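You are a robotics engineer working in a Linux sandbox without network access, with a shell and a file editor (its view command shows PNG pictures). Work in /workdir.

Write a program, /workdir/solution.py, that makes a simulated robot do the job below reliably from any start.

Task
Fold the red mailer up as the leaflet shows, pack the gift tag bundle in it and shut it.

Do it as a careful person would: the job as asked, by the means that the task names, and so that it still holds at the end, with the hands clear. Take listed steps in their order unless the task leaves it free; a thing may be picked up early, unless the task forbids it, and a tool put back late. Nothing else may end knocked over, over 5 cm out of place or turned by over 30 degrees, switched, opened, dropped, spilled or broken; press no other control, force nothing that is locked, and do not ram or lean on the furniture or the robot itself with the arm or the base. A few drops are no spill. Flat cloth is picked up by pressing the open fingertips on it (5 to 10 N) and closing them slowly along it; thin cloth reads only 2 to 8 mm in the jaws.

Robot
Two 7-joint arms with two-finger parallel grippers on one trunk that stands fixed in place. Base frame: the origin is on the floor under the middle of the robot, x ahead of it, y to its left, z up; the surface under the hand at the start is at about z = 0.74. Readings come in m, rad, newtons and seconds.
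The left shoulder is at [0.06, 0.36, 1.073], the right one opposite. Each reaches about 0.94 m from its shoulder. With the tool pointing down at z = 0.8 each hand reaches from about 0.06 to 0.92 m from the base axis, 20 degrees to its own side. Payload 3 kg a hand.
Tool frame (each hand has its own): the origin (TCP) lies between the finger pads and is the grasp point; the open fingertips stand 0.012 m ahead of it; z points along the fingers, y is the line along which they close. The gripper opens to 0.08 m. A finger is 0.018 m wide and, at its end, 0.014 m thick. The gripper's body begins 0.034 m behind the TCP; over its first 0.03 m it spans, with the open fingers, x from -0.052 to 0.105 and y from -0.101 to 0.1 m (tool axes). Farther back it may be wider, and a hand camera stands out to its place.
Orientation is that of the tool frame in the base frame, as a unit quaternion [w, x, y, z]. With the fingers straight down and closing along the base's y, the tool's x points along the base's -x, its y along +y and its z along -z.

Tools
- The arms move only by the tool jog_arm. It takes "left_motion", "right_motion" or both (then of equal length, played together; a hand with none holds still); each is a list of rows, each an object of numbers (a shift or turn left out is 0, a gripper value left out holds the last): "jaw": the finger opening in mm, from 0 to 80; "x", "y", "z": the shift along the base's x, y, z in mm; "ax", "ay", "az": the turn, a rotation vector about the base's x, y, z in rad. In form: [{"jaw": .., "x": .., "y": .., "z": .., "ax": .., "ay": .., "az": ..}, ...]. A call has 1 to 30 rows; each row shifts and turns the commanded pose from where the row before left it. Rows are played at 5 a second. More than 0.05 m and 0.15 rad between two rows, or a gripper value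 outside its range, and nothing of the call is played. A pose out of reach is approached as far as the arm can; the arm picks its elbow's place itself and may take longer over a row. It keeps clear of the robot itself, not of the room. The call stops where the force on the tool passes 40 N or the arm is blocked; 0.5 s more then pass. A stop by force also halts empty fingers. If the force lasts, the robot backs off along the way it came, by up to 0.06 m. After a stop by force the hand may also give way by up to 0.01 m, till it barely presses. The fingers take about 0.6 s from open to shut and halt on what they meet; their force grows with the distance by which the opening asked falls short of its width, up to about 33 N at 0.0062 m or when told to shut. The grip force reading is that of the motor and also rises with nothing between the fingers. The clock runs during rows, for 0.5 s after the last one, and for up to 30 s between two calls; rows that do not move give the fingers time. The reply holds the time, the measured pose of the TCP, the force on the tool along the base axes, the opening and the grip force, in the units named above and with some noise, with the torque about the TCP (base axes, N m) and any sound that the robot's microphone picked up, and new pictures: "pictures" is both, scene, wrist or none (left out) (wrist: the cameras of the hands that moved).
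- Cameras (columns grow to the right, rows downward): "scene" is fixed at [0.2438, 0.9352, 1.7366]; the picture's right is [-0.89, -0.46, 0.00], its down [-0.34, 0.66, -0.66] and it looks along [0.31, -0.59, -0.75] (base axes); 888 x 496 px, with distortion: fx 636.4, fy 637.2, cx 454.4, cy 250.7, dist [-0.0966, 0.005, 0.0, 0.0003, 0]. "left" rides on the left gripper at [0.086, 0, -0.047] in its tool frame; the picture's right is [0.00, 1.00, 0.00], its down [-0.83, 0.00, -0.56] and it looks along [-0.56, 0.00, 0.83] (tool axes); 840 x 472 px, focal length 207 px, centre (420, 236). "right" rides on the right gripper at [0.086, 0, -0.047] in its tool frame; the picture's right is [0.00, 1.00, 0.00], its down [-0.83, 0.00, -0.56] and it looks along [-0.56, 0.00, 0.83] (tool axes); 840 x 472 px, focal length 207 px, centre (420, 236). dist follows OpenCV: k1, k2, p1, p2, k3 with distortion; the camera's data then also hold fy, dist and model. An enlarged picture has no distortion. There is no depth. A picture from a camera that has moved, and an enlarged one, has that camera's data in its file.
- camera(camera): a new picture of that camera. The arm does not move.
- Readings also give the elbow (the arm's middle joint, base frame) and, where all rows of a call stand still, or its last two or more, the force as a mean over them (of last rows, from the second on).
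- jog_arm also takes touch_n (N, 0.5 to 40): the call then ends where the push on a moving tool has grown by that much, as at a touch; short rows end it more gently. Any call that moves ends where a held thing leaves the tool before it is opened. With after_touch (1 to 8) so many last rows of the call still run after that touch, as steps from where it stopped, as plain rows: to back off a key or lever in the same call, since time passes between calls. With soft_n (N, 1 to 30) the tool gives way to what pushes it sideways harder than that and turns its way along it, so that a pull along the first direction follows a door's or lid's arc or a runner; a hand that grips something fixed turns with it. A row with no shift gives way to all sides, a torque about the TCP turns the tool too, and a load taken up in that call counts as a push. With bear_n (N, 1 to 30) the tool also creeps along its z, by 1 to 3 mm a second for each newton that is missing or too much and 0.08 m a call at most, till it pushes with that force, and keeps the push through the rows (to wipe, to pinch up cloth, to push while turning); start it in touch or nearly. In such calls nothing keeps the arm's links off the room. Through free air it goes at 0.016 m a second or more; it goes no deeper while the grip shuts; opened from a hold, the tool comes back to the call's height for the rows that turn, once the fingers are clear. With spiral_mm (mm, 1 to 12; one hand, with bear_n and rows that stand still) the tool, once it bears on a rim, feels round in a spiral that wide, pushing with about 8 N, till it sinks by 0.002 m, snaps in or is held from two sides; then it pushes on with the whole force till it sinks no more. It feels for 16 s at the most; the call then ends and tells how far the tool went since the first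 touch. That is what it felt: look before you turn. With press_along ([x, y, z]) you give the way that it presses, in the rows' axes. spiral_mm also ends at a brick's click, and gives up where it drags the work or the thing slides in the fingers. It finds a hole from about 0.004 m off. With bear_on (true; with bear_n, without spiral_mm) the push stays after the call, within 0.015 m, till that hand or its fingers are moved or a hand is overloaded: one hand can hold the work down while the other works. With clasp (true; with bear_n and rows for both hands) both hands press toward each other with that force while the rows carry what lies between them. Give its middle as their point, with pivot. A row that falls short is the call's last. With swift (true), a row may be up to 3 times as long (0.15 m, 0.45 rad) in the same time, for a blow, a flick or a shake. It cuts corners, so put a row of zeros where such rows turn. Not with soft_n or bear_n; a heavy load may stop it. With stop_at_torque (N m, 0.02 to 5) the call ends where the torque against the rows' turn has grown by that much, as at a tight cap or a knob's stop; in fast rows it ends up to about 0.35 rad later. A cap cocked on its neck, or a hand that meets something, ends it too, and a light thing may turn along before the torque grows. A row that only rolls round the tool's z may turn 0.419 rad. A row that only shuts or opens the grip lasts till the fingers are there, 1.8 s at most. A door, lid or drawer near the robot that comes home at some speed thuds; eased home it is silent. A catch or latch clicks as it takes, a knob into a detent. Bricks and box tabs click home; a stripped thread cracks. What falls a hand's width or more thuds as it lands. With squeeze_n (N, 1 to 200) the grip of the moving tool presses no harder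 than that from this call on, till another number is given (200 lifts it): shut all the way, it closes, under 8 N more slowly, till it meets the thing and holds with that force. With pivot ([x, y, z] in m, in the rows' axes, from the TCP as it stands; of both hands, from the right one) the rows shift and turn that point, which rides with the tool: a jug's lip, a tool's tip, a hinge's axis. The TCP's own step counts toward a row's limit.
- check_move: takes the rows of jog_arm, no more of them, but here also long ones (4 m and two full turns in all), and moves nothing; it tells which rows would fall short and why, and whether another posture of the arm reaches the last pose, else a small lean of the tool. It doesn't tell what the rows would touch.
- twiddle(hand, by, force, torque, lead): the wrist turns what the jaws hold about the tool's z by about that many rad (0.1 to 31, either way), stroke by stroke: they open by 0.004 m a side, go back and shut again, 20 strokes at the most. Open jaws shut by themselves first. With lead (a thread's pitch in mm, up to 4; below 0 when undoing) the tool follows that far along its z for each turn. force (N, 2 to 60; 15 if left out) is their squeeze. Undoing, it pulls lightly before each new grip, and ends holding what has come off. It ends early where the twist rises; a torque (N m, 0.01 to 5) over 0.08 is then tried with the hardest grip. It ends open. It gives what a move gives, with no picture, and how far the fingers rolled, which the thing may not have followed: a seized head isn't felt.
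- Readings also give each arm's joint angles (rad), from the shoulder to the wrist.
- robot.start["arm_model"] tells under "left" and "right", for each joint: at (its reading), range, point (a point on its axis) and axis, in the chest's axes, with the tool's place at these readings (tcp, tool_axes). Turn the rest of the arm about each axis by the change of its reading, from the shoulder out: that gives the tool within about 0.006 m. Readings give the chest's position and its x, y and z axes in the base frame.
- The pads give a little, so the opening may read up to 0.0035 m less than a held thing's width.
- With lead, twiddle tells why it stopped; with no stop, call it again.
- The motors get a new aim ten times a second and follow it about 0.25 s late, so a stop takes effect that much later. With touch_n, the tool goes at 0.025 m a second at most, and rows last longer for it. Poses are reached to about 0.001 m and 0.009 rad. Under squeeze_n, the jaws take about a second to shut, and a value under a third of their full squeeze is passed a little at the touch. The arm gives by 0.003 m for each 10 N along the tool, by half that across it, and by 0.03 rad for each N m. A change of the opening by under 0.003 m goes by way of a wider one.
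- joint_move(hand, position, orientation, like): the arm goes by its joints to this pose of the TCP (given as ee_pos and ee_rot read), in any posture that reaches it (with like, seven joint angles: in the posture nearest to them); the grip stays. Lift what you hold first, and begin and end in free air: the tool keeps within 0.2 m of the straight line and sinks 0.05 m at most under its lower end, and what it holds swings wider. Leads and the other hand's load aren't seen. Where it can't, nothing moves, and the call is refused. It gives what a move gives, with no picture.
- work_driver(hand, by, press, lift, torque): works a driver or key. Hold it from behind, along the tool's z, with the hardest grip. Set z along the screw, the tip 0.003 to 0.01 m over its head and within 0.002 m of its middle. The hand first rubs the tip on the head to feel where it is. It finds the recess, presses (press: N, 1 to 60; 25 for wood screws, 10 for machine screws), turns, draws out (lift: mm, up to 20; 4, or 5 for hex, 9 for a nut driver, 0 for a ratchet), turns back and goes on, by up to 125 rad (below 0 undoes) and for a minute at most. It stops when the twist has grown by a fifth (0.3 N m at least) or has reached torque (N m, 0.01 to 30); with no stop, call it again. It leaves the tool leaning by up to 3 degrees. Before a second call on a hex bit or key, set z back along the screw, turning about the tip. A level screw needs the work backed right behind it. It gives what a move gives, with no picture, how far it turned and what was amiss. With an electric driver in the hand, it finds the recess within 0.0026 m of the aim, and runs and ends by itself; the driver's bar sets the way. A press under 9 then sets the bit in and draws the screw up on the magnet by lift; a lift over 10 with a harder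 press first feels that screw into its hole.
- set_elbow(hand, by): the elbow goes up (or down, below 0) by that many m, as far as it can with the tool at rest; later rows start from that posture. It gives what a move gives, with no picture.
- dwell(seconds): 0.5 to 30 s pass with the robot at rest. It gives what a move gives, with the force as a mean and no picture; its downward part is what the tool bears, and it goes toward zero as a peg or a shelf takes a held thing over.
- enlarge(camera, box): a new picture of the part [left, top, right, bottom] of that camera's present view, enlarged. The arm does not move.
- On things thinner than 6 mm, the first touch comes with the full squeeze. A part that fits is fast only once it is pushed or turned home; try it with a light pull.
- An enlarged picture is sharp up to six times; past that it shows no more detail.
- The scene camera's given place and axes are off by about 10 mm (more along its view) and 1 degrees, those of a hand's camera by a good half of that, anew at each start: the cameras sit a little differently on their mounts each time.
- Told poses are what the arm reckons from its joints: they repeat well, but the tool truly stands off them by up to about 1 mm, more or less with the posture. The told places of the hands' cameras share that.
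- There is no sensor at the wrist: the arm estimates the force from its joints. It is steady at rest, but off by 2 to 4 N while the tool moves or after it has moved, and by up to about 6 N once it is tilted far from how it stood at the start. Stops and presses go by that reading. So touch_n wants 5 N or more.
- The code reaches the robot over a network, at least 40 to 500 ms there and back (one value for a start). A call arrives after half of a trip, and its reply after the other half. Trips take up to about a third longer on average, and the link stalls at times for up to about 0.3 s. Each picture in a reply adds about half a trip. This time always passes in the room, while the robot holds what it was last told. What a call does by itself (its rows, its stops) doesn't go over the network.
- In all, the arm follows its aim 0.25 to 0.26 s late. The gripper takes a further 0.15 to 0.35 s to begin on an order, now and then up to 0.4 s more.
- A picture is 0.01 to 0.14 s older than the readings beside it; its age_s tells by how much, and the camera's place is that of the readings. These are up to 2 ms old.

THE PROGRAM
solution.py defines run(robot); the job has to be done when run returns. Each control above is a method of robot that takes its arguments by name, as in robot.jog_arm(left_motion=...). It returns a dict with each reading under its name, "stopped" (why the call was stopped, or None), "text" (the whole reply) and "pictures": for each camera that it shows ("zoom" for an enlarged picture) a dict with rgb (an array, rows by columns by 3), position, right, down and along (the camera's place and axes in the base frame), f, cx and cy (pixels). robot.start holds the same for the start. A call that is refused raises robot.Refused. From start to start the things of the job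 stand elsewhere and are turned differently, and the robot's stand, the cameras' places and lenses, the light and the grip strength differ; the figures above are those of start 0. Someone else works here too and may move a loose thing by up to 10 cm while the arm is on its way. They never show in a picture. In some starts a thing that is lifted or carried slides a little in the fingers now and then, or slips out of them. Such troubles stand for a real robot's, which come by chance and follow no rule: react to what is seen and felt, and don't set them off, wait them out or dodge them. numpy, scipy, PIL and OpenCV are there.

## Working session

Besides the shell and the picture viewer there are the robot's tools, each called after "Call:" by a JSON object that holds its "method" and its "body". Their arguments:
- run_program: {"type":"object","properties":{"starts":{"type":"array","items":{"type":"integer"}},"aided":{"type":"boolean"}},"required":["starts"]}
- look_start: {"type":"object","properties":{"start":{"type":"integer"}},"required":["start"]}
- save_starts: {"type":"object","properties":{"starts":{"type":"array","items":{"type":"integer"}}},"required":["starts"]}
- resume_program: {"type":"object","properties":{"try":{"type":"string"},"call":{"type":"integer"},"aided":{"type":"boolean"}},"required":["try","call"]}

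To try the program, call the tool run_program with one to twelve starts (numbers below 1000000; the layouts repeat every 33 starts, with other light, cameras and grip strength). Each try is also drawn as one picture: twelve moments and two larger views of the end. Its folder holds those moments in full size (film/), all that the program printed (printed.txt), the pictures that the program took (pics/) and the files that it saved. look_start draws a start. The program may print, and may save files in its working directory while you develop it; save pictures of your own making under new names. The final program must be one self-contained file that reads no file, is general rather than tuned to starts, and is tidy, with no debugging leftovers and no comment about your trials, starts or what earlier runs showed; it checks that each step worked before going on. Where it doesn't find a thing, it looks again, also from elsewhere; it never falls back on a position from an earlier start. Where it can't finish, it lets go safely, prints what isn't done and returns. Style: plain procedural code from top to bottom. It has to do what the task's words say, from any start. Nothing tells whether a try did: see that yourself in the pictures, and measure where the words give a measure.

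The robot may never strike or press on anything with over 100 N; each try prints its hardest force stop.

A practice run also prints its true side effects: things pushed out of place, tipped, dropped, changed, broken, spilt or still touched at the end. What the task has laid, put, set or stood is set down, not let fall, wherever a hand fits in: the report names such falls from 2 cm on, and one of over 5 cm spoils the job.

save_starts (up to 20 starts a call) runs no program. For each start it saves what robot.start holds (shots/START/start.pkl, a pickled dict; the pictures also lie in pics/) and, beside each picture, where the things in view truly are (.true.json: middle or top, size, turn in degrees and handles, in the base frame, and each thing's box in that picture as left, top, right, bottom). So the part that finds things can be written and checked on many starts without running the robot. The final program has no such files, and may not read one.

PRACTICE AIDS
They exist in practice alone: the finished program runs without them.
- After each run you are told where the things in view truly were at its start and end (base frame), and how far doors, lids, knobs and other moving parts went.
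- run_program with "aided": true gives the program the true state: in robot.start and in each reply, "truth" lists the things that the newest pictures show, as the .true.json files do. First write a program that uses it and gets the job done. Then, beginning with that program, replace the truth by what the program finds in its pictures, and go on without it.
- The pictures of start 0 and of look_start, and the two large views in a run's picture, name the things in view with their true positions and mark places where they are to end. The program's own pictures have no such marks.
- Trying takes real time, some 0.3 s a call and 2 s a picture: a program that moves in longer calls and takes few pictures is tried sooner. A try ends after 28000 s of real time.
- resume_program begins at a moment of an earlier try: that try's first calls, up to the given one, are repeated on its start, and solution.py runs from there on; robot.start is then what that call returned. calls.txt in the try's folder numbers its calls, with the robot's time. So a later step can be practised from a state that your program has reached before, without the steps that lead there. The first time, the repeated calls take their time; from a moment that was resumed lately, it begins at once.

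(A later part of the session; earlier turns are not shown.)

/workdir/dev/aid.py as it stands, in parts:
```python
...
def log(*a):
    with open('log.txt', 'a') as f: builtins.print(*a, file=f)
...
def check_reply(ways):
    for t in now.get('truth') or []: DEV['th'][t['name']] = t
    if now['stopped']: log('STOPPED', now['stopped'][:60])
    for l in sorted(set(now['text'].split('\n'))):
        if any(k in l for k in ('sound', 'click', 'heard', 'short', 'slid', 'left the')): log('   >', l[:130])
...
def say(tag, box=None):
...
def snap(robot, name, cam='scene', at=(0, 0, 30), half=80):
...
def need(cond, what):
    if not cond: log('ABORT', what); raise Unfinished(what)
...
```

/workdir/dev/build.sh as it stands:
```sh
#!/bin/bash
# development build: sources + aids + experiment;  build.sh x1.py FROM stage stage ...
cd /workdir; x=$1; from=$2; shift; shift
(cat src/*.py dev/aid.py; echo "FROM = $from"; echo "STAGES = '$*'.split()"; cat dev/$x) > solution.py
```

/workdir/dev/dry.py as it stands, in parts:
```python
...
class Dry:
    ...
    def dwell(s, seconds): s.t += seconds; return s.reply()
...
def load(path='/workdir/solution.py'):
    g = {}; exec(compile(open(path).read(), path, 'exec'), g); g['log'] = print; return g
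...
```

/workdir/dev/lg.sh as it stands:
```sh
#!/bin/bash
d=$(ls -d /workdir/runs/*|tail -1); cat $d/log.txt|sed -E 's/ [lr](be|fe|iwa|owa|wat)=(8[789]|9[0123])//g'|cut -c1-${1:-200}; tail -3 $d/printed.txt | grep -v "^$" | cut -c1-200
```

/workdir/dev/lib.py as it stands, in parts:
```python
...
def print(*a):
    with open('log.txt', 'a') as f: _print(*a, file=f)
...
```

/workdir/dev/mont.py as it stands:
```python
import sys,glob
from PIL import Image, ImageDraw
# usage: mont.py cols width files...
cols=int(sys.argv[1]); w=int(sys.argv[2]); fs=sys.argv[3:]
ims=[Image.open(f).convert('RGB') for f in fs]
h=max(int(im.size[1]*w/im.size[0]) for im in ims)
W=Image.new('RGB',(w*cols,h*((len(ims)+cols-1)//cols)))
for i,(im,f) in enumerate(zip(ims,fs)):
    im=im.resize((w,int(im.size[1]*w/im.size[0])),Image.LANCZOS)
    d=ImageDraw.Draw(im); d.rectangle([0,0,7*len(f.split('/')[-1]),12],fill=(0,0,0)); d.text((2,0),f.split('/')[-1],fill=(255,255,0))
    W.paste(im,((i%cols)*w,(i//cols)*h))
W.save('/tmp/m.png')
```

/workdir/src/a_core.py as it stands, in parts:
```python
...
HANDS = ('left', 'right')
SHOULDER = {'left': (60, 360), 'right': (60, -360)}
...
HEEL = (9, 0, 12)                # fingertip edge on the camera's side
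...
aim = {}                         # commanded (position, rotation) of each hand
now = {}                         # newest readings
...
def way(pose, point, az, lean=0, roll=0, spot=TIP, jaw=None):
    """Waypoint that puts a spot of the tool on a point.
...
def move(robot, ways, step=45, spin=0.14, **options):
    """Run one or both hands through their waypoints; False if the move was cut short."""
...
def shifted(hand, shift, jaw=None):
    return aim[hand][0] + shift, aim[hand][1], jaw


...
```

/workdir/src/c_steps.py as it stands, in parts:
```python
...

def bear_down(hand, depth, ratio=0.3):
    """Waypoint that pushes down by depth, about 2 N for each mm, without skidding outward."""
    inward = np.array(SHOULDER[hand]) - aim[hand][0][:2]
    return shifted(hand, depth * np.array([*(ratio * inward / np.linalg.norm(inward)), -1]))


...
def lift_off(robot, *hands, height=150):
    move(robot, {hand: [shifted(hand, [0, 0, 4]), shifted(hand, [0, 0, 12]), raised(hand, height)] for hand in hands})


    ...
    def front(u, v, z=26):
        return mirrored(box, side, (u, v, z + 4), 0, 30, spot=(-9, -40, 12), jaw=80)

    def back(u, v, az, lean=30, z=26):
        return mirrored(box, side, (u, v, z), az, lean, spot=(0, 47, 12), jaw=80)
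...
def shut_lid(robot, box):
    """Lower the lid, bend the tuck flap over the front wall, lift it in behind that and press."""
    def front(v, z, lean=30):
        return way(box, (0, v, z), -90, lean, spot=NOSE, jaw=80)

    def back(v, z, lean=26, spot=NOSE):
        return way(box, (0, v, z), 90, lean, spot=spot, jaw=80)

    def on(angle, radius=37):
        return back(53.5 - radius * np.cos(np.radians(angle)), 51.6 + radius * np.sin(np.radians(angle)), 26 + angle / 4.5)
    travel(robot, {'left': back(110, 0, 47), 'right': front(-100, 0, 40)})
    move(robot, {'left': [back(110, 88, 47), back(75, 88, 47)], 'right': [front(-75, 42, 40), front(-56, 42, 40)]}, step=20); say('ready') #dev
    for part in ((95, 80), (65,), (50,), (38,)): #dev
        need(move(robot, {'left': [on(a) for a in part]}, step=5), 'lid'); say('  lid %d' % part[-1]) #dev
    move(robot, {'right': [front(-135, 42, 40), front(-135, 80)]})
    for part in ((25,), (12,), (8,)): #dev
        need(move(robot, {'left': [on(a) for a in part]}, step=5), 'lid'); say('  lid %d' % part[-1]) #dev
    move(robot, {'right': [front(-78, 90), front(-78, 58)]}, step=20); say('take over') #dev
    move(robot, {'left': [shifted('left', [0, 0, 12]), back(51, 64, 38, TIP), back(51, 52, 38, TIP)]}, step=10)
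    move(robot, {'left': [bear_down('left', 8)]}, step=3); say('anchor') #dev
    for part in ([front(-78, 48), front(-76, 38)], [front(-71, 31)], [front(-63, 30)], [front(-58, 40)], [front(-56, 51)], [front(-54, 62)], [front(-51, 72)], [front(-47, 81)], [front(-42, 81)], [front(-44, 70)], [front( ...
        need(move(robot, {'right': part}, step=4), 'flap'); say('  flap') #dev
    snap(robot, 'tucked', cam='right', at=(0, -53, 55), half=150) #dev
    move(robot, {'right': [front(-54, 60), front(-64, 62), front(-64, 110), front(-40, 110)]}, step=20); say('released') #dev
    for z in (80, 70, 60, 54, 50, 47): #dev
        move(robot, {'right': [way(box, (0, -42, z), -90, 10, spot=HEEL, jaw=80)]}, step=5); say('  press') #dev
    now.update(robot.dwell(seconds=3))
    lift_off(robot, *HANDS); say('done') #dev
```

View /workdir/runs/045_start15/film.png

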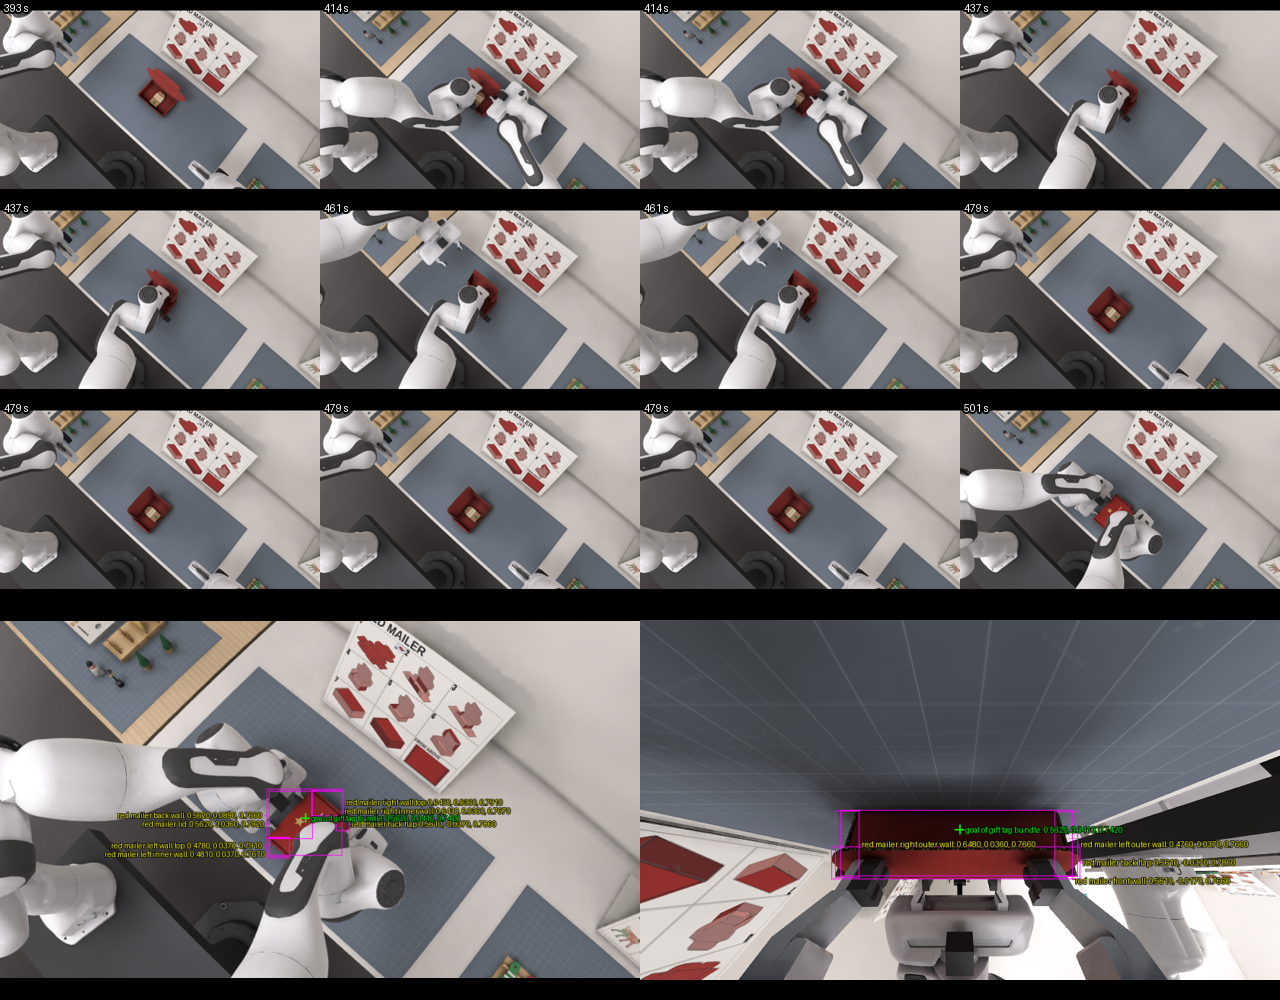

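```bash
cd /workdir; cat dev/kin.py dev/dry.py; cat dev/vis.py; ls runs/045_start15/pics | tail -5; python - <<'E'
import pickle
s=pickle.load(open('shots/15/start.pkl','rb'))
print(s.keys())
import pprint; pprint.pprint(s['arm_model']['left'])
E
```

```text
import numpy as np, pickle
from scipy.spatial.transform import Rotation as Rot
from scipy.optimize import least_squares
from scipy.spatial import cKDTree, ConvexHull
AM = pickle.load(open('/workdir/shots/0/start.pkl','rb'))['arm_model']
CH = np.array([0,0,1073.])
def rod(a,t):
    K=np.array([[0,-a[2],a[1]],[a[2],0,-a[0]],[-a[1],a[0],0]]); return np.eye(3)+np.sin(t)*K+(1-np.cos(t))*K@K
def fk(h,q,full=False):
    m=AM[h]; R=np.eye(3); t=np.zeros(3); pts=[]; axs=[]
    for i in range(7):
        a=np.array(m['axis'][i]); a/=np.linalg.norm(a); p=np.array(m['point'][i])*1000
        pts.append(R@p+t+CH); axs.append(R@a)
        Ri=rod(a,q[i]-m['at'][i]); t=t+R@(p-Ri@p); R=R@Ri
    P=R@(np.array(m['tcp'])*1000)+t+CH; Rt=R@np.array(m['tool_axes']).T
    return (P,Rt,np.array(pts),np.array(axs)) if full else (P,Rt)
LO=np.array(AM['left']['range'])[:,0]; HI=np.array(AM['left']['range'])[:,1]
def ik(h,p,R,q0=None,w3=1.0):
    """damped IK keeping j3 small; limits ignored, margin reported"""
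    q=np.array([0.3,0.4,0.1,2.0,0,0.7,0.]) if q0 is None else np.array(q0,float)
    for it in range(100):
        P,Rt,pts,axs=fk(h,q,True)
        e=np.r_[(p-P)/300,Rot.from_matrix(R@Rt.T).as_rotvec()]
        J=np.vstack([np.cross(axs,P-pts).T/300,axs.T])
        Jp=J.T@np.linalg.inv(J@J.T+1e-4*np.eye(6))
        g=np.zeros(7); g[2]=-(q[2]-0.1)*0.5*w3
        g+=-2*np.clip(q-(HI-0.25),0,None)+2*np.clip(LO+0.25-q,0,None)
        dq=Jp@e+(np.eye(7)-np.linalg.pinv(J)@J)@g*0.5
        n=np.abs(dq).max(); q=q+dq*min(1,0.3/max(n,1e-9)); q[3]=max(q[3],0.47)
        if n<1e-4: break
    P,Rt=fk(h,q); err=np.linalg.norm(p-P)
    if q0 is None:
        if q[6]>HI[6]+0.28: q[6]-=2*np.pi
        if q[6]<LO[6]-0.28: q[6]+=2*np.pi
    return q,err,min((q-LO).min(),(HI-q).min())
def boxpts(x,y,z): return np.array([[a,b,c] for a in x for b in y for c in z],float)
def hand_parts(jaw):
    j=jaw/2; P={}
    for s,n in ((1,'f+'),(-1,'f-')):
        P[n]=np.vstack([boxpts((-9,9),(s*j,s*(j+13.5)),(12,)),boxpts((-10.5,10.5),(s*j,s*(j+25.5)),(-24,-35))])
    P['body']=np.vstack([boxpts((-17,17),(-98,98),(-34.5,)),boxpts((-20,20),(-104,104),(-46,-110)),boxpts((-32,32),(-32,32),(-100,))])
    P['block']=boxpts((-53,-28),(-18,18),(-44,-87))
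    P['cam']=np.array([[x,y,z] for x,z in ((74,-62),(94,-47),(114,-72),(94,-88)) for y in (-16,16)],float)
    P['stalk']=np.array([[x,y,z] for x,z in ((28,-90),(32,-102),(80,-69),(86,-81)) for y in (-7,7)],float)
    a=np.linspace(0,2*np.pi,12,endpoint=False)
    P['l7']=np.array([[46*np.cos(t),46*np.sin(t),z] for t in a for z in (-108,-160)])
    P['grip']=boxpts((-25,25),(-100,100),(-108,-135))
    P['l6']=np.array([[54*np.cos(t),54*np.sin(t),z] for t in a for z in (-155,-265)])
    return P
def hand_world(p,R,jaw): return {k:v@R.T+p for k,v in hand_parts(jaw).items()}
def gjk(A,B):
    """distance between convex point sets (0 when they overlap), Gilbert's iteration with simplex QP"""
    from scipy.optimize import nnls
    D=(A[:,None,:]-B[None,:,:]).reshape(-1,3)
    M=np.vstack([D.T,np.full(len(D),1e4)]); x,_=nnls(M,np.array([0,0,0,1e4]),maxiter=2000)
    return np.linalg.norm(D.T@x/x.sum())
def clearance(PA,PB,skip=()):
    best=(1e9,None)
    c=[]
    for a,A in PA.items():
        for b,B in PB.items():
            if (a,b) in skip or a in skip or b in skip: continue
            gap=np.linalg.norm(np.maximum(0,np.maximum(A.min(0)-B.max(0),B.min(0)-A.max(0))))
            c.append((gap,a,b))
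    for gap,a,b in sorted(c):
        if gap>=best[0]: break
        d=gjk(PA[a],PB[b])
        if d<best[0]: best=(d,(a,b))
    return best
if __name__=='__main__':
    print(fk('left',[0.264,0.799,0.159,1.798,0.829,0.532,1.162]))
    P,R=fk('left',[0.264,0.799,0.159,1.798,0.829,0.532,1.162]); print(ik('left',P,R))
    P,R=fk('right',[0.415,0.569,0.162,2.232,-0.251,0.358,0.841]); print(P,ik('right',P,R))
"""kinematic dry run of a built program: reach, joint margins, arm-arm and table clearance per call"""
import sys, numpy as np, pickle, os
sys.path.insert(0, '/workdir/dev'); import kin
from scipy.spatial.transform import Rotation as Rot
def segdist(a, b, c, d):
    t = np.linspace(0, 1, 12)[:, None]; P = a + t * (b - a); Q = c + t * (d - c)
    return np.sqrt(((P[:, None] - Q[None]) ** 2).sum(-1)).min()
def ball(c, r):
    k = np.arange(26) + .5; z = 1 - 2 * k / 26; a = k * 2.39996
    return c + 1.05 * r * np.c_[np.sqrt(1 - z * z) * np.cos(a), np.sqrt(1 - z * z) * np.sin(a), z]
def arm_parts(h, q, jaw):
    P, R, pts, axs = kin.fk(h, q, True); parts = kin.hand_world(P, R, jaw)
    w = pts[5]; a6 = axs[5]; a5 = axs[4] * np.sign((w - pts[3]) @ axs[4])
    parts['wrist'] = np.vstack([ball(w - a6 * 10, 52), ball(w + a6 * 75, 50)])
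    parts['wrist2'] = np.vstack([ball(w, 50), ball(P - R[:, 2] * 207, 48)])
    parts['fore'] = np.vstack([ball(w + a6 * 75, 45), ball(w - a5 * 250, 60)])
    parts['elbow'] = np.vstack([ball(w - a5 * 250, 62), ball(pts[3], 75)])
    return parts
class Refused(Exception): pass
class Dry:
    dry = True; Refused = Refused
    def __init__(s, k=15, edge=390, box=None, verbose=True):
        st = pickle.load(open('/workdir/shots/%d/start.pkl' % k, 'rb')); s.edge = edge; s.verbose = verbose
        s.q = {h: np.array(st[h + '_joint angles']) for h in ('left', 'right')}
        s.pose = {h: kin.fk(h, s.q[h]) for h in s.q}; s.jaw = {h: 80. for h in s.q}; s.t = 0; s.n = 0; s.box = box
        s.start = s.reply(); s.worst = {}; s.obst = None
    def reply(s):
        r = dict(t=s.t, stopped=None, text='', pictures={})
        for h in s.q:
            p, R = s.pose[h]; x, y, z, w = Rot.from_matrix(R).as_quat()
            r.update({h + '_ee_pos': p / 1000, h + '_ee_rot': [w, x, y, z], h + '_wrist_force': [0, 0, 0], h + '_wrist_torque': [0, 0, 0], h + '_width': s.jaw[h] / 1000, h + '_grip_force': 0, h + '_joint angles': s.q[h]})
        return r
    def dwell(s, seconds): s.t += seconds; return s.reply()
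    def jog_arm(s, left_motion=None, right_motion=None, **kw):
        rows = {h: m for h, m in (('left', left_motion), ('right', right_motion)) if m}; s.n += 1
        N = len(next(iter(rows.values()))); res = dict(arms=(999, ''), table=(999, ''), joint=(9, ''), reach=(0, ''))
        for i in range(N):
            for h, m in rows.items():
                r = m[i]; p, R = s.pose[h]; d = np.array([r.get(k, 0) for k in 'xyz']); a = np.array([r.get(k, 0) for k in ('ax', 'ay', 'az')])
                assert np.linalg.norm(d) <= 50.01 and np.linalg.norm(a) <= 0.1501
                s.pose[h] = (p + d, Rot.from_rotvec(a).as_matrix() @ R); s.jaw[h] = r.get('jaw', s.jaw[h])
                s.q[h], err, mar = kin.ik(h, *s.pose[h], s.q[h])
                j = int(np.argmin(np.minimum(s.q[h] - kin.LO, kin.HI - s.q[h])))
                res['joint'] = min(res['joint'], (round(mar, 2), '%s j%d' % (h[0], j + 1))); res['reach'] = min(res['reach'], (-round(err), h[0]))
            if i % 2 and i != N - 1: continue
            A = {h: arm_parts(h, s.q[h], s.jaw[h]) for h in s.q}
            d, pair = kin.clearance(A['left'], A['right']); res['arms'] = min(res['arms'], (round(d), '%s/%s' % pair))
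            slabs = dict(table=kin.boxpts((s.edge, s.edge + 600), (-900, 900), (600, 740)), stand=kin.boxpts((-200, 185), (-520, 520), (600, 745)),
                         leaflet=np.array([[x, y, z] for y in (-400, 500) for x, z in ((s.edge + 440, 740), (s.edge + 560, 1020), (s.edge + 600, 740))], float))
            for h in rows:
                d, pair = kin.clearance(A[h], slabs, skip=(('f+', 'table'), ('f-', 'table'))); res['table'] = min(res['table'], (round(d), '%s %s/%s' % (h[0], *pair)))
        s.t += N * 0.2 + 0.7
        for k, v in res.items(): s.worst[k] = min(s.worst.get(k, v), v)
        return s.reply()
    def report(s, tag, *a):
        res = s.worst; s.worst = {}
        if not res: return
        lim = dict(arms=18, table=9, joint=0.1, reach=-1)
        bad = [k for k in res if res[k][0] < lim[k]]
        if s.verbose or bad: print('%s %s: %s' % ('!!' if bad else '  ', tag, ' '.join('%s=%s(%s)' % (k, *res[k]) for k in (res if s.verbose else bad))))
def load(path='/workdir/solution.py'):
    g = {}; exec(compile(open(path).read(), path, 'exec'), g); g['log'] = print; return g
def go(edge, box, verbose=False, k=15):
    print('----', edge, box); g = load(); r = Dry(k, edge, box, verbose); g['say'] = r.report; g['run'](r); r.report('end'); print('t=%.0f' % r.t); return r
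import numpy as np, cv2, pickle
def project(pic, P):
    d = P / 1000 - pic['position']; w = d @ pic['along']
    x = d @ pic['right'] / w; y = d @ pic['down'] / w
    if pic.get('dist') is not None:
        k1, k2, p1, p2, k3 = pic['dist']; r2 = x * x + y * y; g = 1 + k1 * r2 + k2 * r2 * r2
        x, y = x * g + 2 * p1 * x * y + p2 * (r2 + 2 * x * x), y * g + p1 * (r2 + 2 * y * y) + 2 * p2 * x * y
    bad = w < 0.01
    return np.stack([np.where(bad, -1e4, pic['cx'] + pic['f'] * x), np.where(bad, -1e4, pic['cy'] + pic.get('fy', pic['f']) * y)], -1)
def top(pic, x0=300, x1=1150, y0=-600, y1=650, s=2.0, z=741):
    Y, X = np.meshgrid(np.arange(y1, y0, -s), np.arange(x1, x0, -s))
    uv = project(pic, np.stack([X, Y, 0 * X + z], -1)).astype('f4') - 0.5
    return cv2.remap(pic['rgb'], uv[..., 0], uv[..., 1], cv2.INTER_LINEAR)
327_scene.json
327_scene.png
328_scene.json
328_scene.png
dict_keys(['stopped', 'text', 't', 'left_ee_pos', 'left_ee_rot', 'left_wrist_force', 'left_wrist_torque', 'left_width', 'left_grip_force', 'left_joint angles', 'left_elbow', 'right_ee_pos', 'right_ee_rot', 'right_wrist_force', 'right_wrist_torque', 'right_width', 'right_grip_force', 'right_joint angles', 'right_elbow', 'chest position', 'chest axes', 'pictures', 'arm_model'])
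{'at': [0.20403, 0.1686, 0.11048, 2.09073, -0.02409, 0.88366, 0.3283],
 'axis': [[0.0, 0.0, -1.0],
          [0.2026, 0.9793, 0.0],
          [-0.1644, 0.034, -0.9858],
          [0.3078, 0.9513, -0.0185],
          [-0.7316, 0.2491, 0.6346],
          [0.3224, 0.9466, 0.0001],
          [0.0002, -0.0002, 1.0]],
 'point': [[0.06, 0.36, 0.0],
           [0.06, 0.36, 0.0],
           [0.1119, 0.3493, 0.3115],
           [0.1893, 0.324, 0.2978],
           [0.5204, 0.2133, 0.1178],
           [0.5204, 0.2133, 0.1178],
           [0.6037, 0.185, 0.0108]],
 'range': [[-2.86234, 2.86234],
           [-1.72788, 1.72788],
           [-2.86234, 2.86234],
           [0.10472, 3.03687],
           [-2.86234, 2.86234],
           [-0.57596, 3.12414],
           [-3.64774, 2.07694]],
 'slides': [False, False, False, False, False, False, False],
 'tcp': [0.6036, 0.185, -0.0892],
 'tool_axes': [[-1.0, -0.0001, 0.0002],
               [0.0, 1.0, 0.0002],
               [-0.0002, 0.0002, -1.0]]}
```

View /workdir/runs/045_start15/film/11_501s.png

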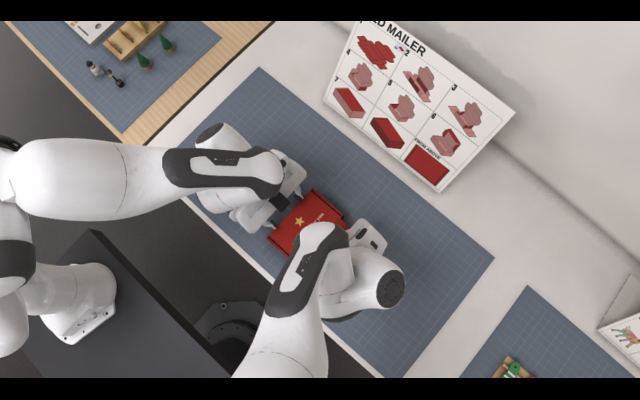

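```bash
cd /workdir; python - <<'E'
import sys; sys.path.insert(0,'dev'); import dry, kin, numpy as np
np.set_printoptions(precision=2,suppress=True)
g=dry.load()
for lean in (26,32,38,45):
    p,R,_=g['way']((560,39,0),(0,51,50),90,lean,jaw=80)
    q,err,mar=kin.ik('left',p,R)
    P,Rt,pts,axs=kin.fk('left',q,True)
    J=np.vstack([np.cross(axs,P-pts).T/300,axs.T])
    print(lean,q,round(err,1),round(mar,2),np.linalg.svd(J)[1])
E
grep -n "stop" runs/045_start15/*.txt | head
```

```text
26 [ 0.4  0.5  0.1  2.2  1.   0.4 -2. ] 0.0 0.86 [3.3 3.1 1.3 0.8 0.6 0.3]
32 [ 0.3  0.5  0.1  2.2  1.2  0.5 -2.2] 0.0 0.87 [3.3 3.1 1.4 0.8 0.7 0.3]
38 [ 0.3  0.5  0.1  2.2  1.3  0.6 -2.3] 0.0 0.88 [3.3 3.1 1.4 0.8 0.7 0.3]
45 [ 0.3  0.5  0.1  2.2  1.4  0.7 -2.5] 0.0 0.88 [3.3 3.1 1.4 0.8 0.7 0.4]
runs/045_start15/log.txt:12:STOPPED stopped in row 5 (left hand): the force on the tool passed i
```

```bash
cd /workdir; python - <<'E'
s=open('dev/aid.py').read()
s=s.replace("if now['stopped']: log('STOPPED', now['stopped'][:60])","if now['stopped']: log('STOPPED', now['stopped'][:150]); say('  at stop'); log('   joints', *('[' + ' '.join('%.2f' % x for x in now[h + '_joint angles']) + ']' for h in HANDS))")
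open('dev/aid.py','w').write(s)
s=open('src/c_steps.py').read()
s=s.replace("need(move(robot, {'right': part}, step=4), 'flap'); say('  flap') #dev","need(move(robot, {'right': part}, step=4) or move(robot, {'right': part}, step=4), 'flap'); say('  flap') #dev")
open('src/c_steps.py','w').write(s)
E
dev/build.sh x1.py 277 lid
```

```text
(no output)
```

Call:
{"method": "resume_program", "body": {"try": "044_start15", "call": 277, "aided": true}}

```text
start 15: the program ran to its end; ended at 544 s after 41 calls; force stops 0; side effects: none; picture: runs/046_start15/film.png
truly, at the start (base frame, m): red mailer middle [0.595, 0.052, 0.741], turned -17.0 degrees; gift tag bundle middle [0.664, -0.204, 0.751], turned 82.0 degrees; red mailer inside top [0.596, 0.056, 0.742], turned -17.0 degrees; red mailer lid middle [0.64, 0.201, 0.741], turned to -0.0 degrees (shut 90.0, open 0.0); red mailer back wall middle [0.618, 0.127, 0.741], turned to -0.0 degrees (shut 90.0, open 0.0); red mailer left lid wing middle [0.549, 0.231, 0.741], turned to 0.0 degrees (shut 90.0, open 0.0); red mailer left back ear middle [0.515, 0.156, 0.741], turned to 0.0 degrees (shut 90.0, open 0.0); red mailer tuck flap middle [0.662, 0.272, 0.741], turned to -0.0 degrees (shut 90.0, open 0.0); red mailer right lid wing middle [0.733, 0.175, 0.741], turned to 0.0 degrees (shut 90.0, open 0.0); red mailer right back ear middle [0.719, 0.094, 0.741], turned to 0.0 degrees (shut 90.0, open 0.0); red mailer left outer wall middle [0.489, 0.084, 0.741], turned to -0.0 degrees (shut 90.0, open 0.0); red mailer left wall top middle [0.463, 0.092, 0.741], turned to 0.0 degrees (shut 90.0, open 0.0); red mailer left inner wall middle [0.437, 0.1, 0.741], turned to 0.0 degrees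 (shut 90.0, open 0.0); red mailer right outer wall middle [0.701, 0.02, 0.741], turned to -0.0 degrees (shut 90.0, open 0.0); red mailer front wall middle [0.572, -0.023, 0.741], turned to 0.0 degrees (shut 90.0, open 0.0); red mailer right wall top middle [0.727, 0.012, 0.741], turned to 0.0 degrees (shut 90.0, open 0.0)
truly, at the end (base frame, m): red mailer middle [0.561, 0.07, 0.741], turned 0.0 degrees; gift tag bundle middle [0.562, 0.073, 0.753], turned 90.0 degrees; red mailer inside top [0.561, 0.074, 0.742], turned 0.0 degrees; lamp post middle [0.517, 0.755, 0.778], turned -90.0 degrees; brush tree middle [0.612, 0.735, 0.78], turned -90.0 degrees; reindeer hind leg middle [0.602, -0.59, 0.754], turned -90.0 degrees; red mailer tuck flap middle [0.561, 0.03, 0.854], turned to 76.5 degrees (shut 90.0, open 0.0); brush tree middle [0.697, 0.725, 0.78], turned -90.0 degrees; red mailer front wall middle [0.561, 0.017, 0.766], turned to 91.5 degrees (shut 90.0, open 0.0); reindeer foreleg middle [0.602, -0.647, 0.754], turned -90.0 degrees; red mailer back wall middle [0.561, 0.123, 0.766], turned to 91.5 degrees (shut 90.0, open 0.0); red mailer left front ear middle [0.477, 0.04, 0.764], turned to 89.5 degrees (shut 90.0, open 0.0); red mailer left lid wing middle [0.486, 0.071, 0.817], turned to 97.4 degrees (shut 90.0, open 0.0); little snowman middle [0.497, 0.845, 0.77], turned -90.0 degrees; red mailer lid middle [0.561, 0.086, 0.828], turned to 43.2 degrees (shut 90.0, open 0.0); red mailer left wall top middle [0.477, 0.07, 0.791], turned to 87.6 degrees (shut 90.0, open 0.0)
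truly, parts that move: red mailer lid turns from 90 (shut) to 0 (open) degrees: -0 at the start, -0.6 to 88 on the way, 43.2 at the end; red mailer back wall turns from 90 (shut) to 0 (open) degrees: -0 at the start, -0 to 91.6 on the way, 91.5 at the end; red mailer left lid wing turns from 90 (shut) to 0 (open) degrees: 0 at the start, 0 to 97.5 on the way, 97.4 at the end; red mailer left back ear turns from 90 (shut) to 0 (open) degrees: 0 at the start, 0 to 89.5 on the way, 89.5 at the end; red mailer tuck flap turns from 90 (shut) to 0 (open) degrees: -0 at the start, -0 to 132.2 on the way, 76.5 at the end; red mailer right lid wing turns from 90 (shut) to 0 (open) degrees: 0 at the start, 0 to 96.1 on the way, 96.1 at the end; red mailer right back ear turns from 90 (shut) to 0 (open) degrees: 0 at the start, 0 to 0 on the way, 0 at the end; red mailer left outer wall turns from 90 (shut) to 0 (open) degrees: -0 at the start, -0 to 89.5 on the way, 89.5 at the end
```

```bash
cd /workdir; dev/lg.sh 260 | sed 's/ llwi=9. rlwi=9.//' | tail -n +9
```

```text
  lid 8 #288 t=494 L[0.4 25.1 56.3] f[-0 2 9] R[0.8 -142.2 76.3] f[0 -2 -2] | bwa=92 fwa=90 l=88 [-0.3 -2.2 1.0] y0 t0
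take over #289 t=496 L[0.4 25.1 56.3] f[-1 2 9] R[-0.1 -84.9 54.8] f[0 -0 1] | bwa=92 fwa=90 l=88 tf=5 [-0.3 -2.2 1.0] y0 t0
anchor #291 t=499 L[-0.4 52.3 50.2] f[-2 -0 13] R[0.1 -85.2 54.5] f[1 -2 -0] | bwa=92 fwa=90 l=88 tf=6 [-0.3 -2.2 1.0] y0 t0
  flap #292 t=501 L[-0.4 52.3 50.2] f[-2 0 12] R[0.7 -82.8 36.6] f[-0 0 5] | bwa=92 fwa=91 l=88 tf=33 [-0.3 -2.2 1.0] y0 t0
  flap #293 t=502 L[-0.4 52.4 50.1] f[-1 -0 12] R[0.9 -79.4 30.5] f[1 -2 6] | bwa=92 fwa=92 l=87 tf=50 [-0.3 -2.2 1.0] y0 t0
  flap #294 t=504 L[-0.3 53.1 49.9] f[-2 1 12] R[1.4 -75.2 28.5] f[-1 -10 4] | bwa=92 fwa=92 l=87 tf=60 [0.7 -1.2 1.0] y0 t0
  flap #295 t=505 L[-0.2 53.6 49.9] f[-1 4 12] R[1.1 -67.3 35.8] f[-1 -5 -2] | bwa=92 fwa=92 l=82 tf=83 [0.7 -1.2 1.0] y0 t0
  flap #296 t=506 L[-0.0 53.7 50.1] f[-1 5 12] R[0.7 -64.2 47.7] f[-0 -4 -2] | bwa=92 fwa=92 l=75 tf=91 [0.7 -1.2 1.0] y0 t0
  flap #297 t=508 L[-0.1 53.7 50.2] f[-0 4 12] R[0.7 -62.0 58.2] f[0 -4 -1] | bwa=92 fwa=92 l=69 tf=95 [0.7 -1.2 1.0] y0 t0
  flap #298 t=509 L[-0.1 53.7 50.1] f[-1 4 12] R[0.8 -59.4 68.4] f[0 -3 -1] | bwa=92 fwa=92 l=63 tf=97 [0.7 -1.2 1.0] y0 t0
  flap #299 t=510 L[-0.1 53.8 50.1] f[-1 5 12] R[0.7 -55.5 77.9] f[0 -3 -2] | bwa=92 fwa=92 l=58 tf=101 [0.7 -1.2 1.0] y0 t0
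  flap #300 t=511 L[-0.1 53.8 50.1] f[-0 4 13] R[0.9 -50.5 77.8] f[-1 -4 0] | bwa=92 fwa=92 l=57 tf=112 [0.7 -1.2 1.0] y0 t0
  flap #301 t=512 L[-0.1 53.9 50.2] f[-1 4 13] R[0.4 -50.5 66.9] f[-0 -3 -1] | bwa=92 fwa=92 l=55 tf=115 [0.7 -1.2 1.0] y0 t0
  flap #302 t=514 L[-0.1 53.9 50.2] f[-0 4 13] R[0.7 -54.3 56.8] f[-0 -3 -2] | bwa=92 fwa=92 l=54 tf=107 [0.7 -1.2 1.0] y0 t0
released #304 t=516 L[-0.3 55.8 51.1] f[-2 6 15] R[-0.3 -46.6 106.6] f[0 -3 -0] | bwa=92 fwa=92 l=31 tf=74 [0.7 -1.2 1.0] y0 t0
  press #305 t=518 L[-0.2 55.9 51.1] f[-3 6 16] R[0.5 -32.2 82.3] f[1 -2 -0] | bwa=92 fwa=92 l=29 tf=117 [0.7 -1.2 1.0] y0 t0
  press #306 t=519 L[-0.2 55.4 50.9] f[-2 7 15] R[0.3 -33.3 74.4] f[-1 -7 5] | bwa=92 fwa=92 l=33 tf=121 [0.7 -1.2 1.0] y0 t0
  press #307 t=520 L[-0.2 57.9 50.5] f[-2 11 15] R[1.3 -34.9 68.0] f[-4 -12 10] | bwa=92 fwa=92 l=41 tf=119 [0.7 -1.2 4.0] y0 t3
  press #308 t=521 L[0.1 55.4 49.9] f[0 8 13] R[0.5 -34.2 58.2] f[0 -8 3] | bwa=92 fwa=92 l=46 tf=131 [0.7 -1.2 2.0] y0 t1
  press #309 t=522 L[0.1 56.6 49.9] f[-1 9 14] R[0.8 -35.0 55.4] f[-1 -9 4] | bwa=92 fwa=92 l=50 tf=132 [0.7 -1.2 3.0] y0 t2
  press #310 t=523 L[0.2 58.1 49.8] f[-2 11 14] R[1.0 -35.5 52.0] f[-3 -11 7] | bwa=92 fwa=92 l=54 tf=132 [0.7 -1.2 5.0] y0 t4
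done #312 t=529 L[-1.7 52.2 139.6] f[-1 0 0] R[-0.0 -32.2 138.8] f[1 -0 -2] | bwa=92 fwa=92 l=43 tf=76 [0.7 30.8 1.0] y0 t0
true box [561.0 70.3 0.0] off [0.7 31.2 0.0]
end #316 t=543 R[-60.7 -390.9 229.0] f[0 0 -1] | bwa=92 fwa=92 l=43 llwi=97 tf=76 [0.0 -0.3 1.0] y0 t0
```

```bash
cd /workdir; python - <<'E'
s=open('src/c_steps.py').read()
s=s.replace('''def bear_down(hand, depth, ratio=0.3):
    """Waypoint that pushes down by depth, about 2 N for each mm, without skidding outward."""
    inward = np.array(SHOULDER[hand]) - aim[hand][0][:2]
    return shifted(hand, depth * np.array([*(ratio * inward / np.linalg.norm(inward)), -1]))
''','''def bear_down(hand, depth, touch=None):
    """Waypoint that pushes on from a touch by depth, about 2 N for each mm, without skidding outward."""
    position, rot = (touch or aim[hand])[:2]
    inward = np.array(SHOULDER[hand]) - position[:2]
    return position + depth * np.array([*(0.3 * inward / np.linalg.norm(inward)), -1]), rot, None
''')
a=s.index("    move(robot, {'left': [shifted('left', [0, 0, 12]), back(51, 64")
s=s[:a]+'''
    def anchor(lean, depth):
        return bear_down('left', depth, back(49, 52, lean, (6, 0, 12)))
    move(robot, {'left': [shifted('left', [0, 0, 12]), anchor(38, -12), anchor(38, 0)]}, step=10)
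    move(robot, {'left': [anchor(38, 7)]}, step=3); say('anchor') #dev
    for part in ([front(-78, 48), front(-76, 38), front(-71, 31), front(-63, 30)], [front(-58, 40), front(-56, 51), front(-54, 62)], [front(-51, 72), front(-47, 78)], [front(-44, 76)], [front(-46, 66)]): #dev
        need(move(robot, {'right': part}, step=4) or move(robot, {'right': part}, step=4), 'flap'); say('  flap') #dev
    for lean in (30, 24, 18, 13): #dev
        move(robot, {'left': [anchor(lean, 11)]}, step=3); say('  roll') #dev
    snap(robot, 'tucked', cam='right', at=(0, -53, 55), half=150) #dev
    move(robot, {'right': [front(-54, 64), front(-66, 64), front(-66, 100), front(-50, 100)]}, step=20); say('released') #dev
    for z in (80, 70, 60, 54, 50, 47): #dev
        move(robot, {'right': [way(box, (0, -42, z), -90, 20, spot=HEEL, jaw=80)]}, step=5); say('  press') #dev
    now.update(robot.dwell(seconds=3))
    lift_off(robot, *HANDS); say('done') #dev
'''
open('src/c_steps.py','w').write(s)
E
dev/build.sh x1.py 277 lid;  python -c "import sys; sys.path.insert(0,'dev'); import dry; dry.go(390,(560,40,0))"
```

```text
---- 390 (560, 40, 0)
!!   press: arms=16(block/block)
!!   press: arms=14(block/block)
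!!   press: arms=13(block/block)
!!   press: arms=12(block/block)
!!   press: arms=11(block/block)
!! done: arms=9(block/block)
!! end: arms=9(block/block)
t=59
```

Call:
{"method": "resume_program", "body": {"try": "044_start15", "call": 277, "aided": true}}

```text
start 15: the program ran to its end; ended at 543 s after 40 calls; force stops 0; side effects: none; picture: runs/047_start15/film.png
truly, at the start (base frame, m): red mailer middle [0.595, 0.052, 0.741], turned -17.0 degrees; gift tag bundle middle [0.664, -0.204, 0.751], turned 82.0 degrees; red mailer inside top [0.596, 0.056, 0.742], turned -17.0 degrees; red mailer lid middle [0.64, 0.201, 0.741], turned to -0.0 degrees (shut 90.0, open 0.0); red mailer back wall middle [0.618, 0.127, 0.741], turned to -0.0 degrees (shut 90.0, open 0.0); red mailer left lid wing middle [0.549, 0.231, 0.741], turned to 0.0 degrees (shut 90.0, open 0.0); red mailer left back ear middle [0.515, 0.156, 0.741], turned to 0.0 degrees (shut 90.0, open 0.0); red mailer tuck flap middle [0.662, 0.272, 0.741], turned to -0.0 degrees (shut 90.0, open 0.0); red mailer right lid wing middle [0.733, 0.175, 0.741], turned to 0.0 degrees (shut 90.0, open 0.0); red mailer right back ear middle [0.719, 0.094, 0.741], turned to 0.0 degrees (shut 90.0, open 0.0); red mailer left outer wall middle [0.489, 0.084, 0.741], turned to -0.0 degrees (shut 90.0, open 0.0); red mailer left wall top middle [0.463, 0.092, 0.741], turned to 0.0 degrees (shut 90.0, open 0.0); red mailer left inner wall middle [0.437, 0.1, 0.741], turned to 0.0 degrees (shut 90.0, open 0.0); red mailer right outer wall middle [0.701, 0.02, 0.741], turned to -0.0 degrees (shut 90.0, open 0.0); red mailer front wall middle [0.572, -0.023, 0.741], turned to 0.0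 degrees (shut 90.0, open 0.0); red mailer right wall top middle [0.727, 0.012, 0.741], turned to 0.0 degrees (shut 90.0, open 0.0)
truly, at the end (base frame, m): red mailer middle [0.561, 0.042, 0.741], turned 0.0 degrees; red mailer inside top [0.561, 0.046, 0.742], turned 0.0 degrees; lamp post middle [0.517, 0.755, 0.778], turned -90.0 degrees; brush tree middle [0.612, 0.735, 0.78], turned -90.0 degrees; reindeer hind leg middle [0.602, -0.59, 0.754], turned -90.0 degrees; red mailer front wall middle [0.561, -0.012, 0.766], turned to 89.3 degrees (shut 90.0, open 0.0); brush tree middle [0.697, 0.725, 0.78], turned -90.0 degrees; red mailer tuck flap middle [0.561, -0.01, 0.765], turned to 88.4 degrees (shut 90.0, open 0.0); red mailer left front ear middle [0.477, 0.011, 0.765], turned to 89.5 degrees (shut 90.0, open 0.0); red mailer left wall top middle [0.477, 0.041, 0.791], turned to 87.6 degrees (shut 90.0, open 0.0); red mailer lid middle [0.561, 0.042, 0.789], turned to 91.1 degrees (shut 90.0, open 0.0); reindeer foreleg middle [0.602, -0.647, 0.754], turned -90.0 degrees; red mailer left lid wing middle [0.486, 0.04, 0.771], turned to 97.4 degrees (shut 90.0, open 0.0); red mailer left inner wall middle [0.48, 0.041, 0.767], turned to 91.6 degrees (shut 90.0, open 0.0); red mailer right front ear middle [0.644, 0.011, 0.765], turned to 89.5 degrees (shut 90.0, open 0.0); red mailer left outer wall middle [0.475, 0.041, 0.766], turned to 89.5 degrees (shut 90.0, open 0.0)
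truly, parts that move: red mailer lid turns from 90 (shut) to 0 (open) degrees: -0 at the start, -0.6 to 91.1 on the way, 91.1 at the end; red mailer back wall turns from 90 (shut) to 0 (open) degrees: -0 at the start, -0 to 91.6 on the way, 91.1 at the end; red mailer left lid wing turns from 90 (shut) to 0 (open) degrees: 0 at the start, 0 to 97.5 on the way, 97.4 at the end; red mailer left back ear turns from 90 (shut) to 0 (open) degrees: 0 at the start, 0 to 89.5 on the way, 89.5 at the end; red mailer tuck flap turns from 90 (shut) to 0 (open) degrees: -0 at the start, -0 to 117.8 on the way, 88.4 at the end; red mailer right lid wing turns from 90 (shut) to 0 (open) degrees: 0 at the start, 0 to 96.1 on the way, 96.1 at the end; red mailer right back ear turns from 90 (shut) to 0 (open) degrees: 0 at the start, 0 to 0 on the way, 0 at the end; red mailer left outer wall turns from 90 (shut) to 0 (open) degrees: -0 at the start, -0 to 89.5 on the way, 89.5 at the end
```

```bash
cd /workdir; dev/lg.sh 260 | sed 's/ llwi=9. rlwi=9.//' | tail -n +9
```

```text
  lid 8 #288 t=494 L[0.9 25.1 56.2] f[1 3 9] R[0.5 -141.8 76.5] f[0 -2 -2] | bwa=92 fwa=90 l=88 [-0.3 -2.2 1.0] y0 t0
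take over #289 t=496 L[0.9 25.0 56.3] f[-0 2 9] R[0.1 -85.0 54.4] f[1 -1 0] | bwa=92 fwa=90 l=88 tf=6 [-0.3 -2.2 1.0] y0 t0
anchor #291 t=499 L[0.2 45.2 55.4] f[1 -0 14] R[-0.1 -85.1 54.8] f[1 -1 -1] | bwa=92 fwa=90 l=88 tf=5 [-0.3 -2.2 1.0] y0 t0
  flap #292 t=502 L[0.2 45.9 55.0] f[1 1 13] R[0.9 -75.2 28.8] f[-2 -10 6] | bwa=92 fwa=92 l=87 tf=60 [-0.3 -2.2 1.0] y0 t0
  flap #293 t=505 L[0.3 47.1 55.0] f[0 4 12] R[0.7 -62.4 58.9] f[2 -5 -1] | bwa=92 fwa=92 l=69 tf=95 [0.7 -1.2 1.0] y0 t0
  flap #294 t=506 L[0.3 47.2 54.9] f[0 5 12] R[0.7 -55.7 74.7] f[0 -4 -1] | bwa=92 fwa=92 l=60 tf=103 [0.7 -1.2 1.0] y0 t0
  flap #295 t=507 L[0.3 47.2 54.9] f[0 5 12] R[0.6 -52.5 72.7] f[-0 -5 -0] | bwa=92 fwa=92 l=60 tf=111 [0.7 -1.2 1.0] y0 t0
  flap #296 t=508 L[0.3 47.1 54.9] f[1 5 12] R[0.4 -53.6 63.2] f[-1 -3 -0] | bwa=92 fwa=92 l=66 tf=114 [0.7 -1.2 1.0] y0 t0
  roll #297 t=510 L[0.3 47.0 54.3] f[-0 3 21] R[0.5 -53.1 63.0] f[-0 -2 -1] | bwa=92 fwa=92 l=66 tf=115 [0.7 -1.2 1.0] y0 t0
  roll #298 t=511 L[0.3 46.9 54.0] f[0 3 23] R[0.3 -52.9 62.8] f[-0 -4 -0] | bwa=92 fwa=92 l=66 tf=115 [0.7 -1.2 1.0] y0 t0
  roll #299 t=512 L[0.5 46.7 53.5] f[-0 4 24] R[0.1 -54.1 62.4] f[-0 -5 -3] | bwa=92 fwa=92 l=70 tf=118 [-0.3 -1.2 1.0] y0 t0
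STOPPED stopped in row 1 (right hand): the arm was blocked (hand on something outside); the commanded pose is now the measured one
  at stop #300 t=513 L[1.2 46.8 55.2] f[-1 1 5] R[-0.0 -54.5 62.0] f[0 -4 -1] | bwa=92 fwa=92 l=70 tf=105 [0.7 1.8 1.0] y0 t0
   joints [0.36 0.49 0.13 2.19 0.47 0.38 -1.53] [0.89 0.58 -0.35 2.05 1.30 0.62 -2.08]
  roll #300 t=513 L[1.2 46.8 55.2] f[-1 1 5] R[-0.0 -54.5 62.0] f[0 -4 -1] | bwa=92 fwa=92 l=70 tf=105 [0.7 1.8 1.0] y0 t0
released #302 t=516 L[1.1 46.7 54.5] f[-1 -0 4] R[0.3 -57.7 95.2] f[-1 -1 -2] | bwa=92 fwa=92 l=73 tf=103 [0.7 1.8 1.0] y0 t0
  press #303 t=519 L[1.1 46.9 54.4] f[-0 0 4] R[0.8 -33.0 83.1] f[1 -1 -2] | bwa=92 fwa=92 l=73 tf=103 [0.7 2.8 1.0] y0 t0
  press #304 t=520 L[1.0 46.9 54.1] f[-0 0 3] R[0.6 -32.6 72.9] f[0 -1 -1] | bwa=92 fwa=92 l=78 tf=102 [0.7 2.8 1.0] y0 t0
  press #305 t=521 L[1.0 47.0 54.0] f[-0 1 3] R[0.5 -33.4 64.3] f[1 -1 1] | bwa=91 fwa=91 l=84 tf=100 [0.7 2.8 1.0] y0 t0
  press #306 t=522 L[1.2 47.1 53.9] f[-1 0 3] R[0.3 -32.1 57.3] f[-0 -1 0] | bwa=91 fwa=89 l=88 tf=92 [0.7 2.8 1.0] y0 t0
  press #307 t=523 L[1.2 47.1 53.9] f[-1 0 3] R[0.5 -32.0 52.8] f[-0 -2 -0] | bwa=91 fwa=89 l=90 tf=89 [0.7 2.8 1.0] y0 t0
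  press #308 t=524 L[1.2 47.2 53.9] f[-1 0 1] R[0.3 -32.2 51.2] f[-1 -3 2] | bwa=91 fwa=89 l=91 tf=88 [0.7 2.8 1.0] y0 t0
done #310 t=530 L[0.2 47.2 137.1] f[-1 1 -0] R[0.3 -32.8 138.9] f[1 -1 -1] | bwa=91 fwa=89 l=91 tf=88 [0.7 2.8 1.0] y0 t0
true box [560.8 41.7 0.4] off [0.5 2.5 0.4]
end #315 t=542 L[-57.7 438.9 227.9] f[-0 1 -1] | fwa=89 l=91 llwi=97 tf=88 [0.2 0.3 1.0] y-0 t0
```

```bash
cd /workdir; d=runs/047_start15; python dev/mont.py 2 700 $d/0*.png
```

```text
(no output)
```

View /tmp/m.png

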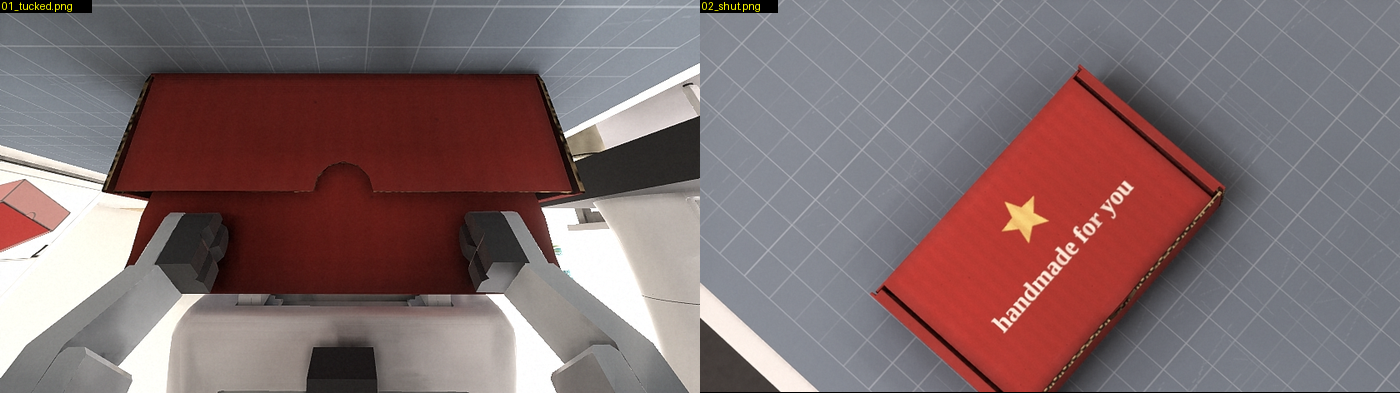

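```bash
cd /workdir; cp src/c_steps.py dev/c_steps_047.py; python dev/mont.py 4 420 $(for k in 0 1 2 3 4 5 6 7 8 9 10 11 12 13 14 15; do ls shots/$k/pics/*right.png; done); cat dev/mont.py; ls shots/0/pics; cat shots/0/pics/*right.json
```

```text
import sys,glob
from PIL import Image, ImageDraw
# usage: mont.py cols width files...
cols=int(sys.argv[1]); w=int(sys.argv[2]); fs=sys.argv[3:]
ims=[Image.open(f).convert('RGB') for f in fs]
h=max(int(im.size[1]*w/im.size[0]) for im in ims)
W=Image.new('RGB',(w*cols,h*((len(ims)+cols-1)//cols)))
for i,(im,f) in enumerate(zip(ims,fs)):
    im=im.resize((w,int(im.size[1]*w/im.size[0])),Image.LANCZOS)
    d=ImageDraw.Draw(im); d.rectangle([0,0,7*len(f.split('/')[-1]),12],fill=(0,0,0)); d.text((2,0),f.split('/')[-1],fill=(255,255,0))
    W.paste(im,((i%cols)*w,(i//cols)*h))
W.save('/tmp/m.png')
000_left.json
000_left.png
000_left.true.json
000_right.json
000_right.png
000_right.true.json
000_scene.json
000_scene.png
000_scene.true.json
{"position": [0.4904, -0.1016, 1.1017], "right": [0.0025, 1.0, 0.0012], "down": [0.8288, -0.0027, 0.5596], "along": [0.5596, -0.0004, -0.8288], "f": 206.8, "cx": 420.0, "cy": 236.0, "age_s": 0.092}
```

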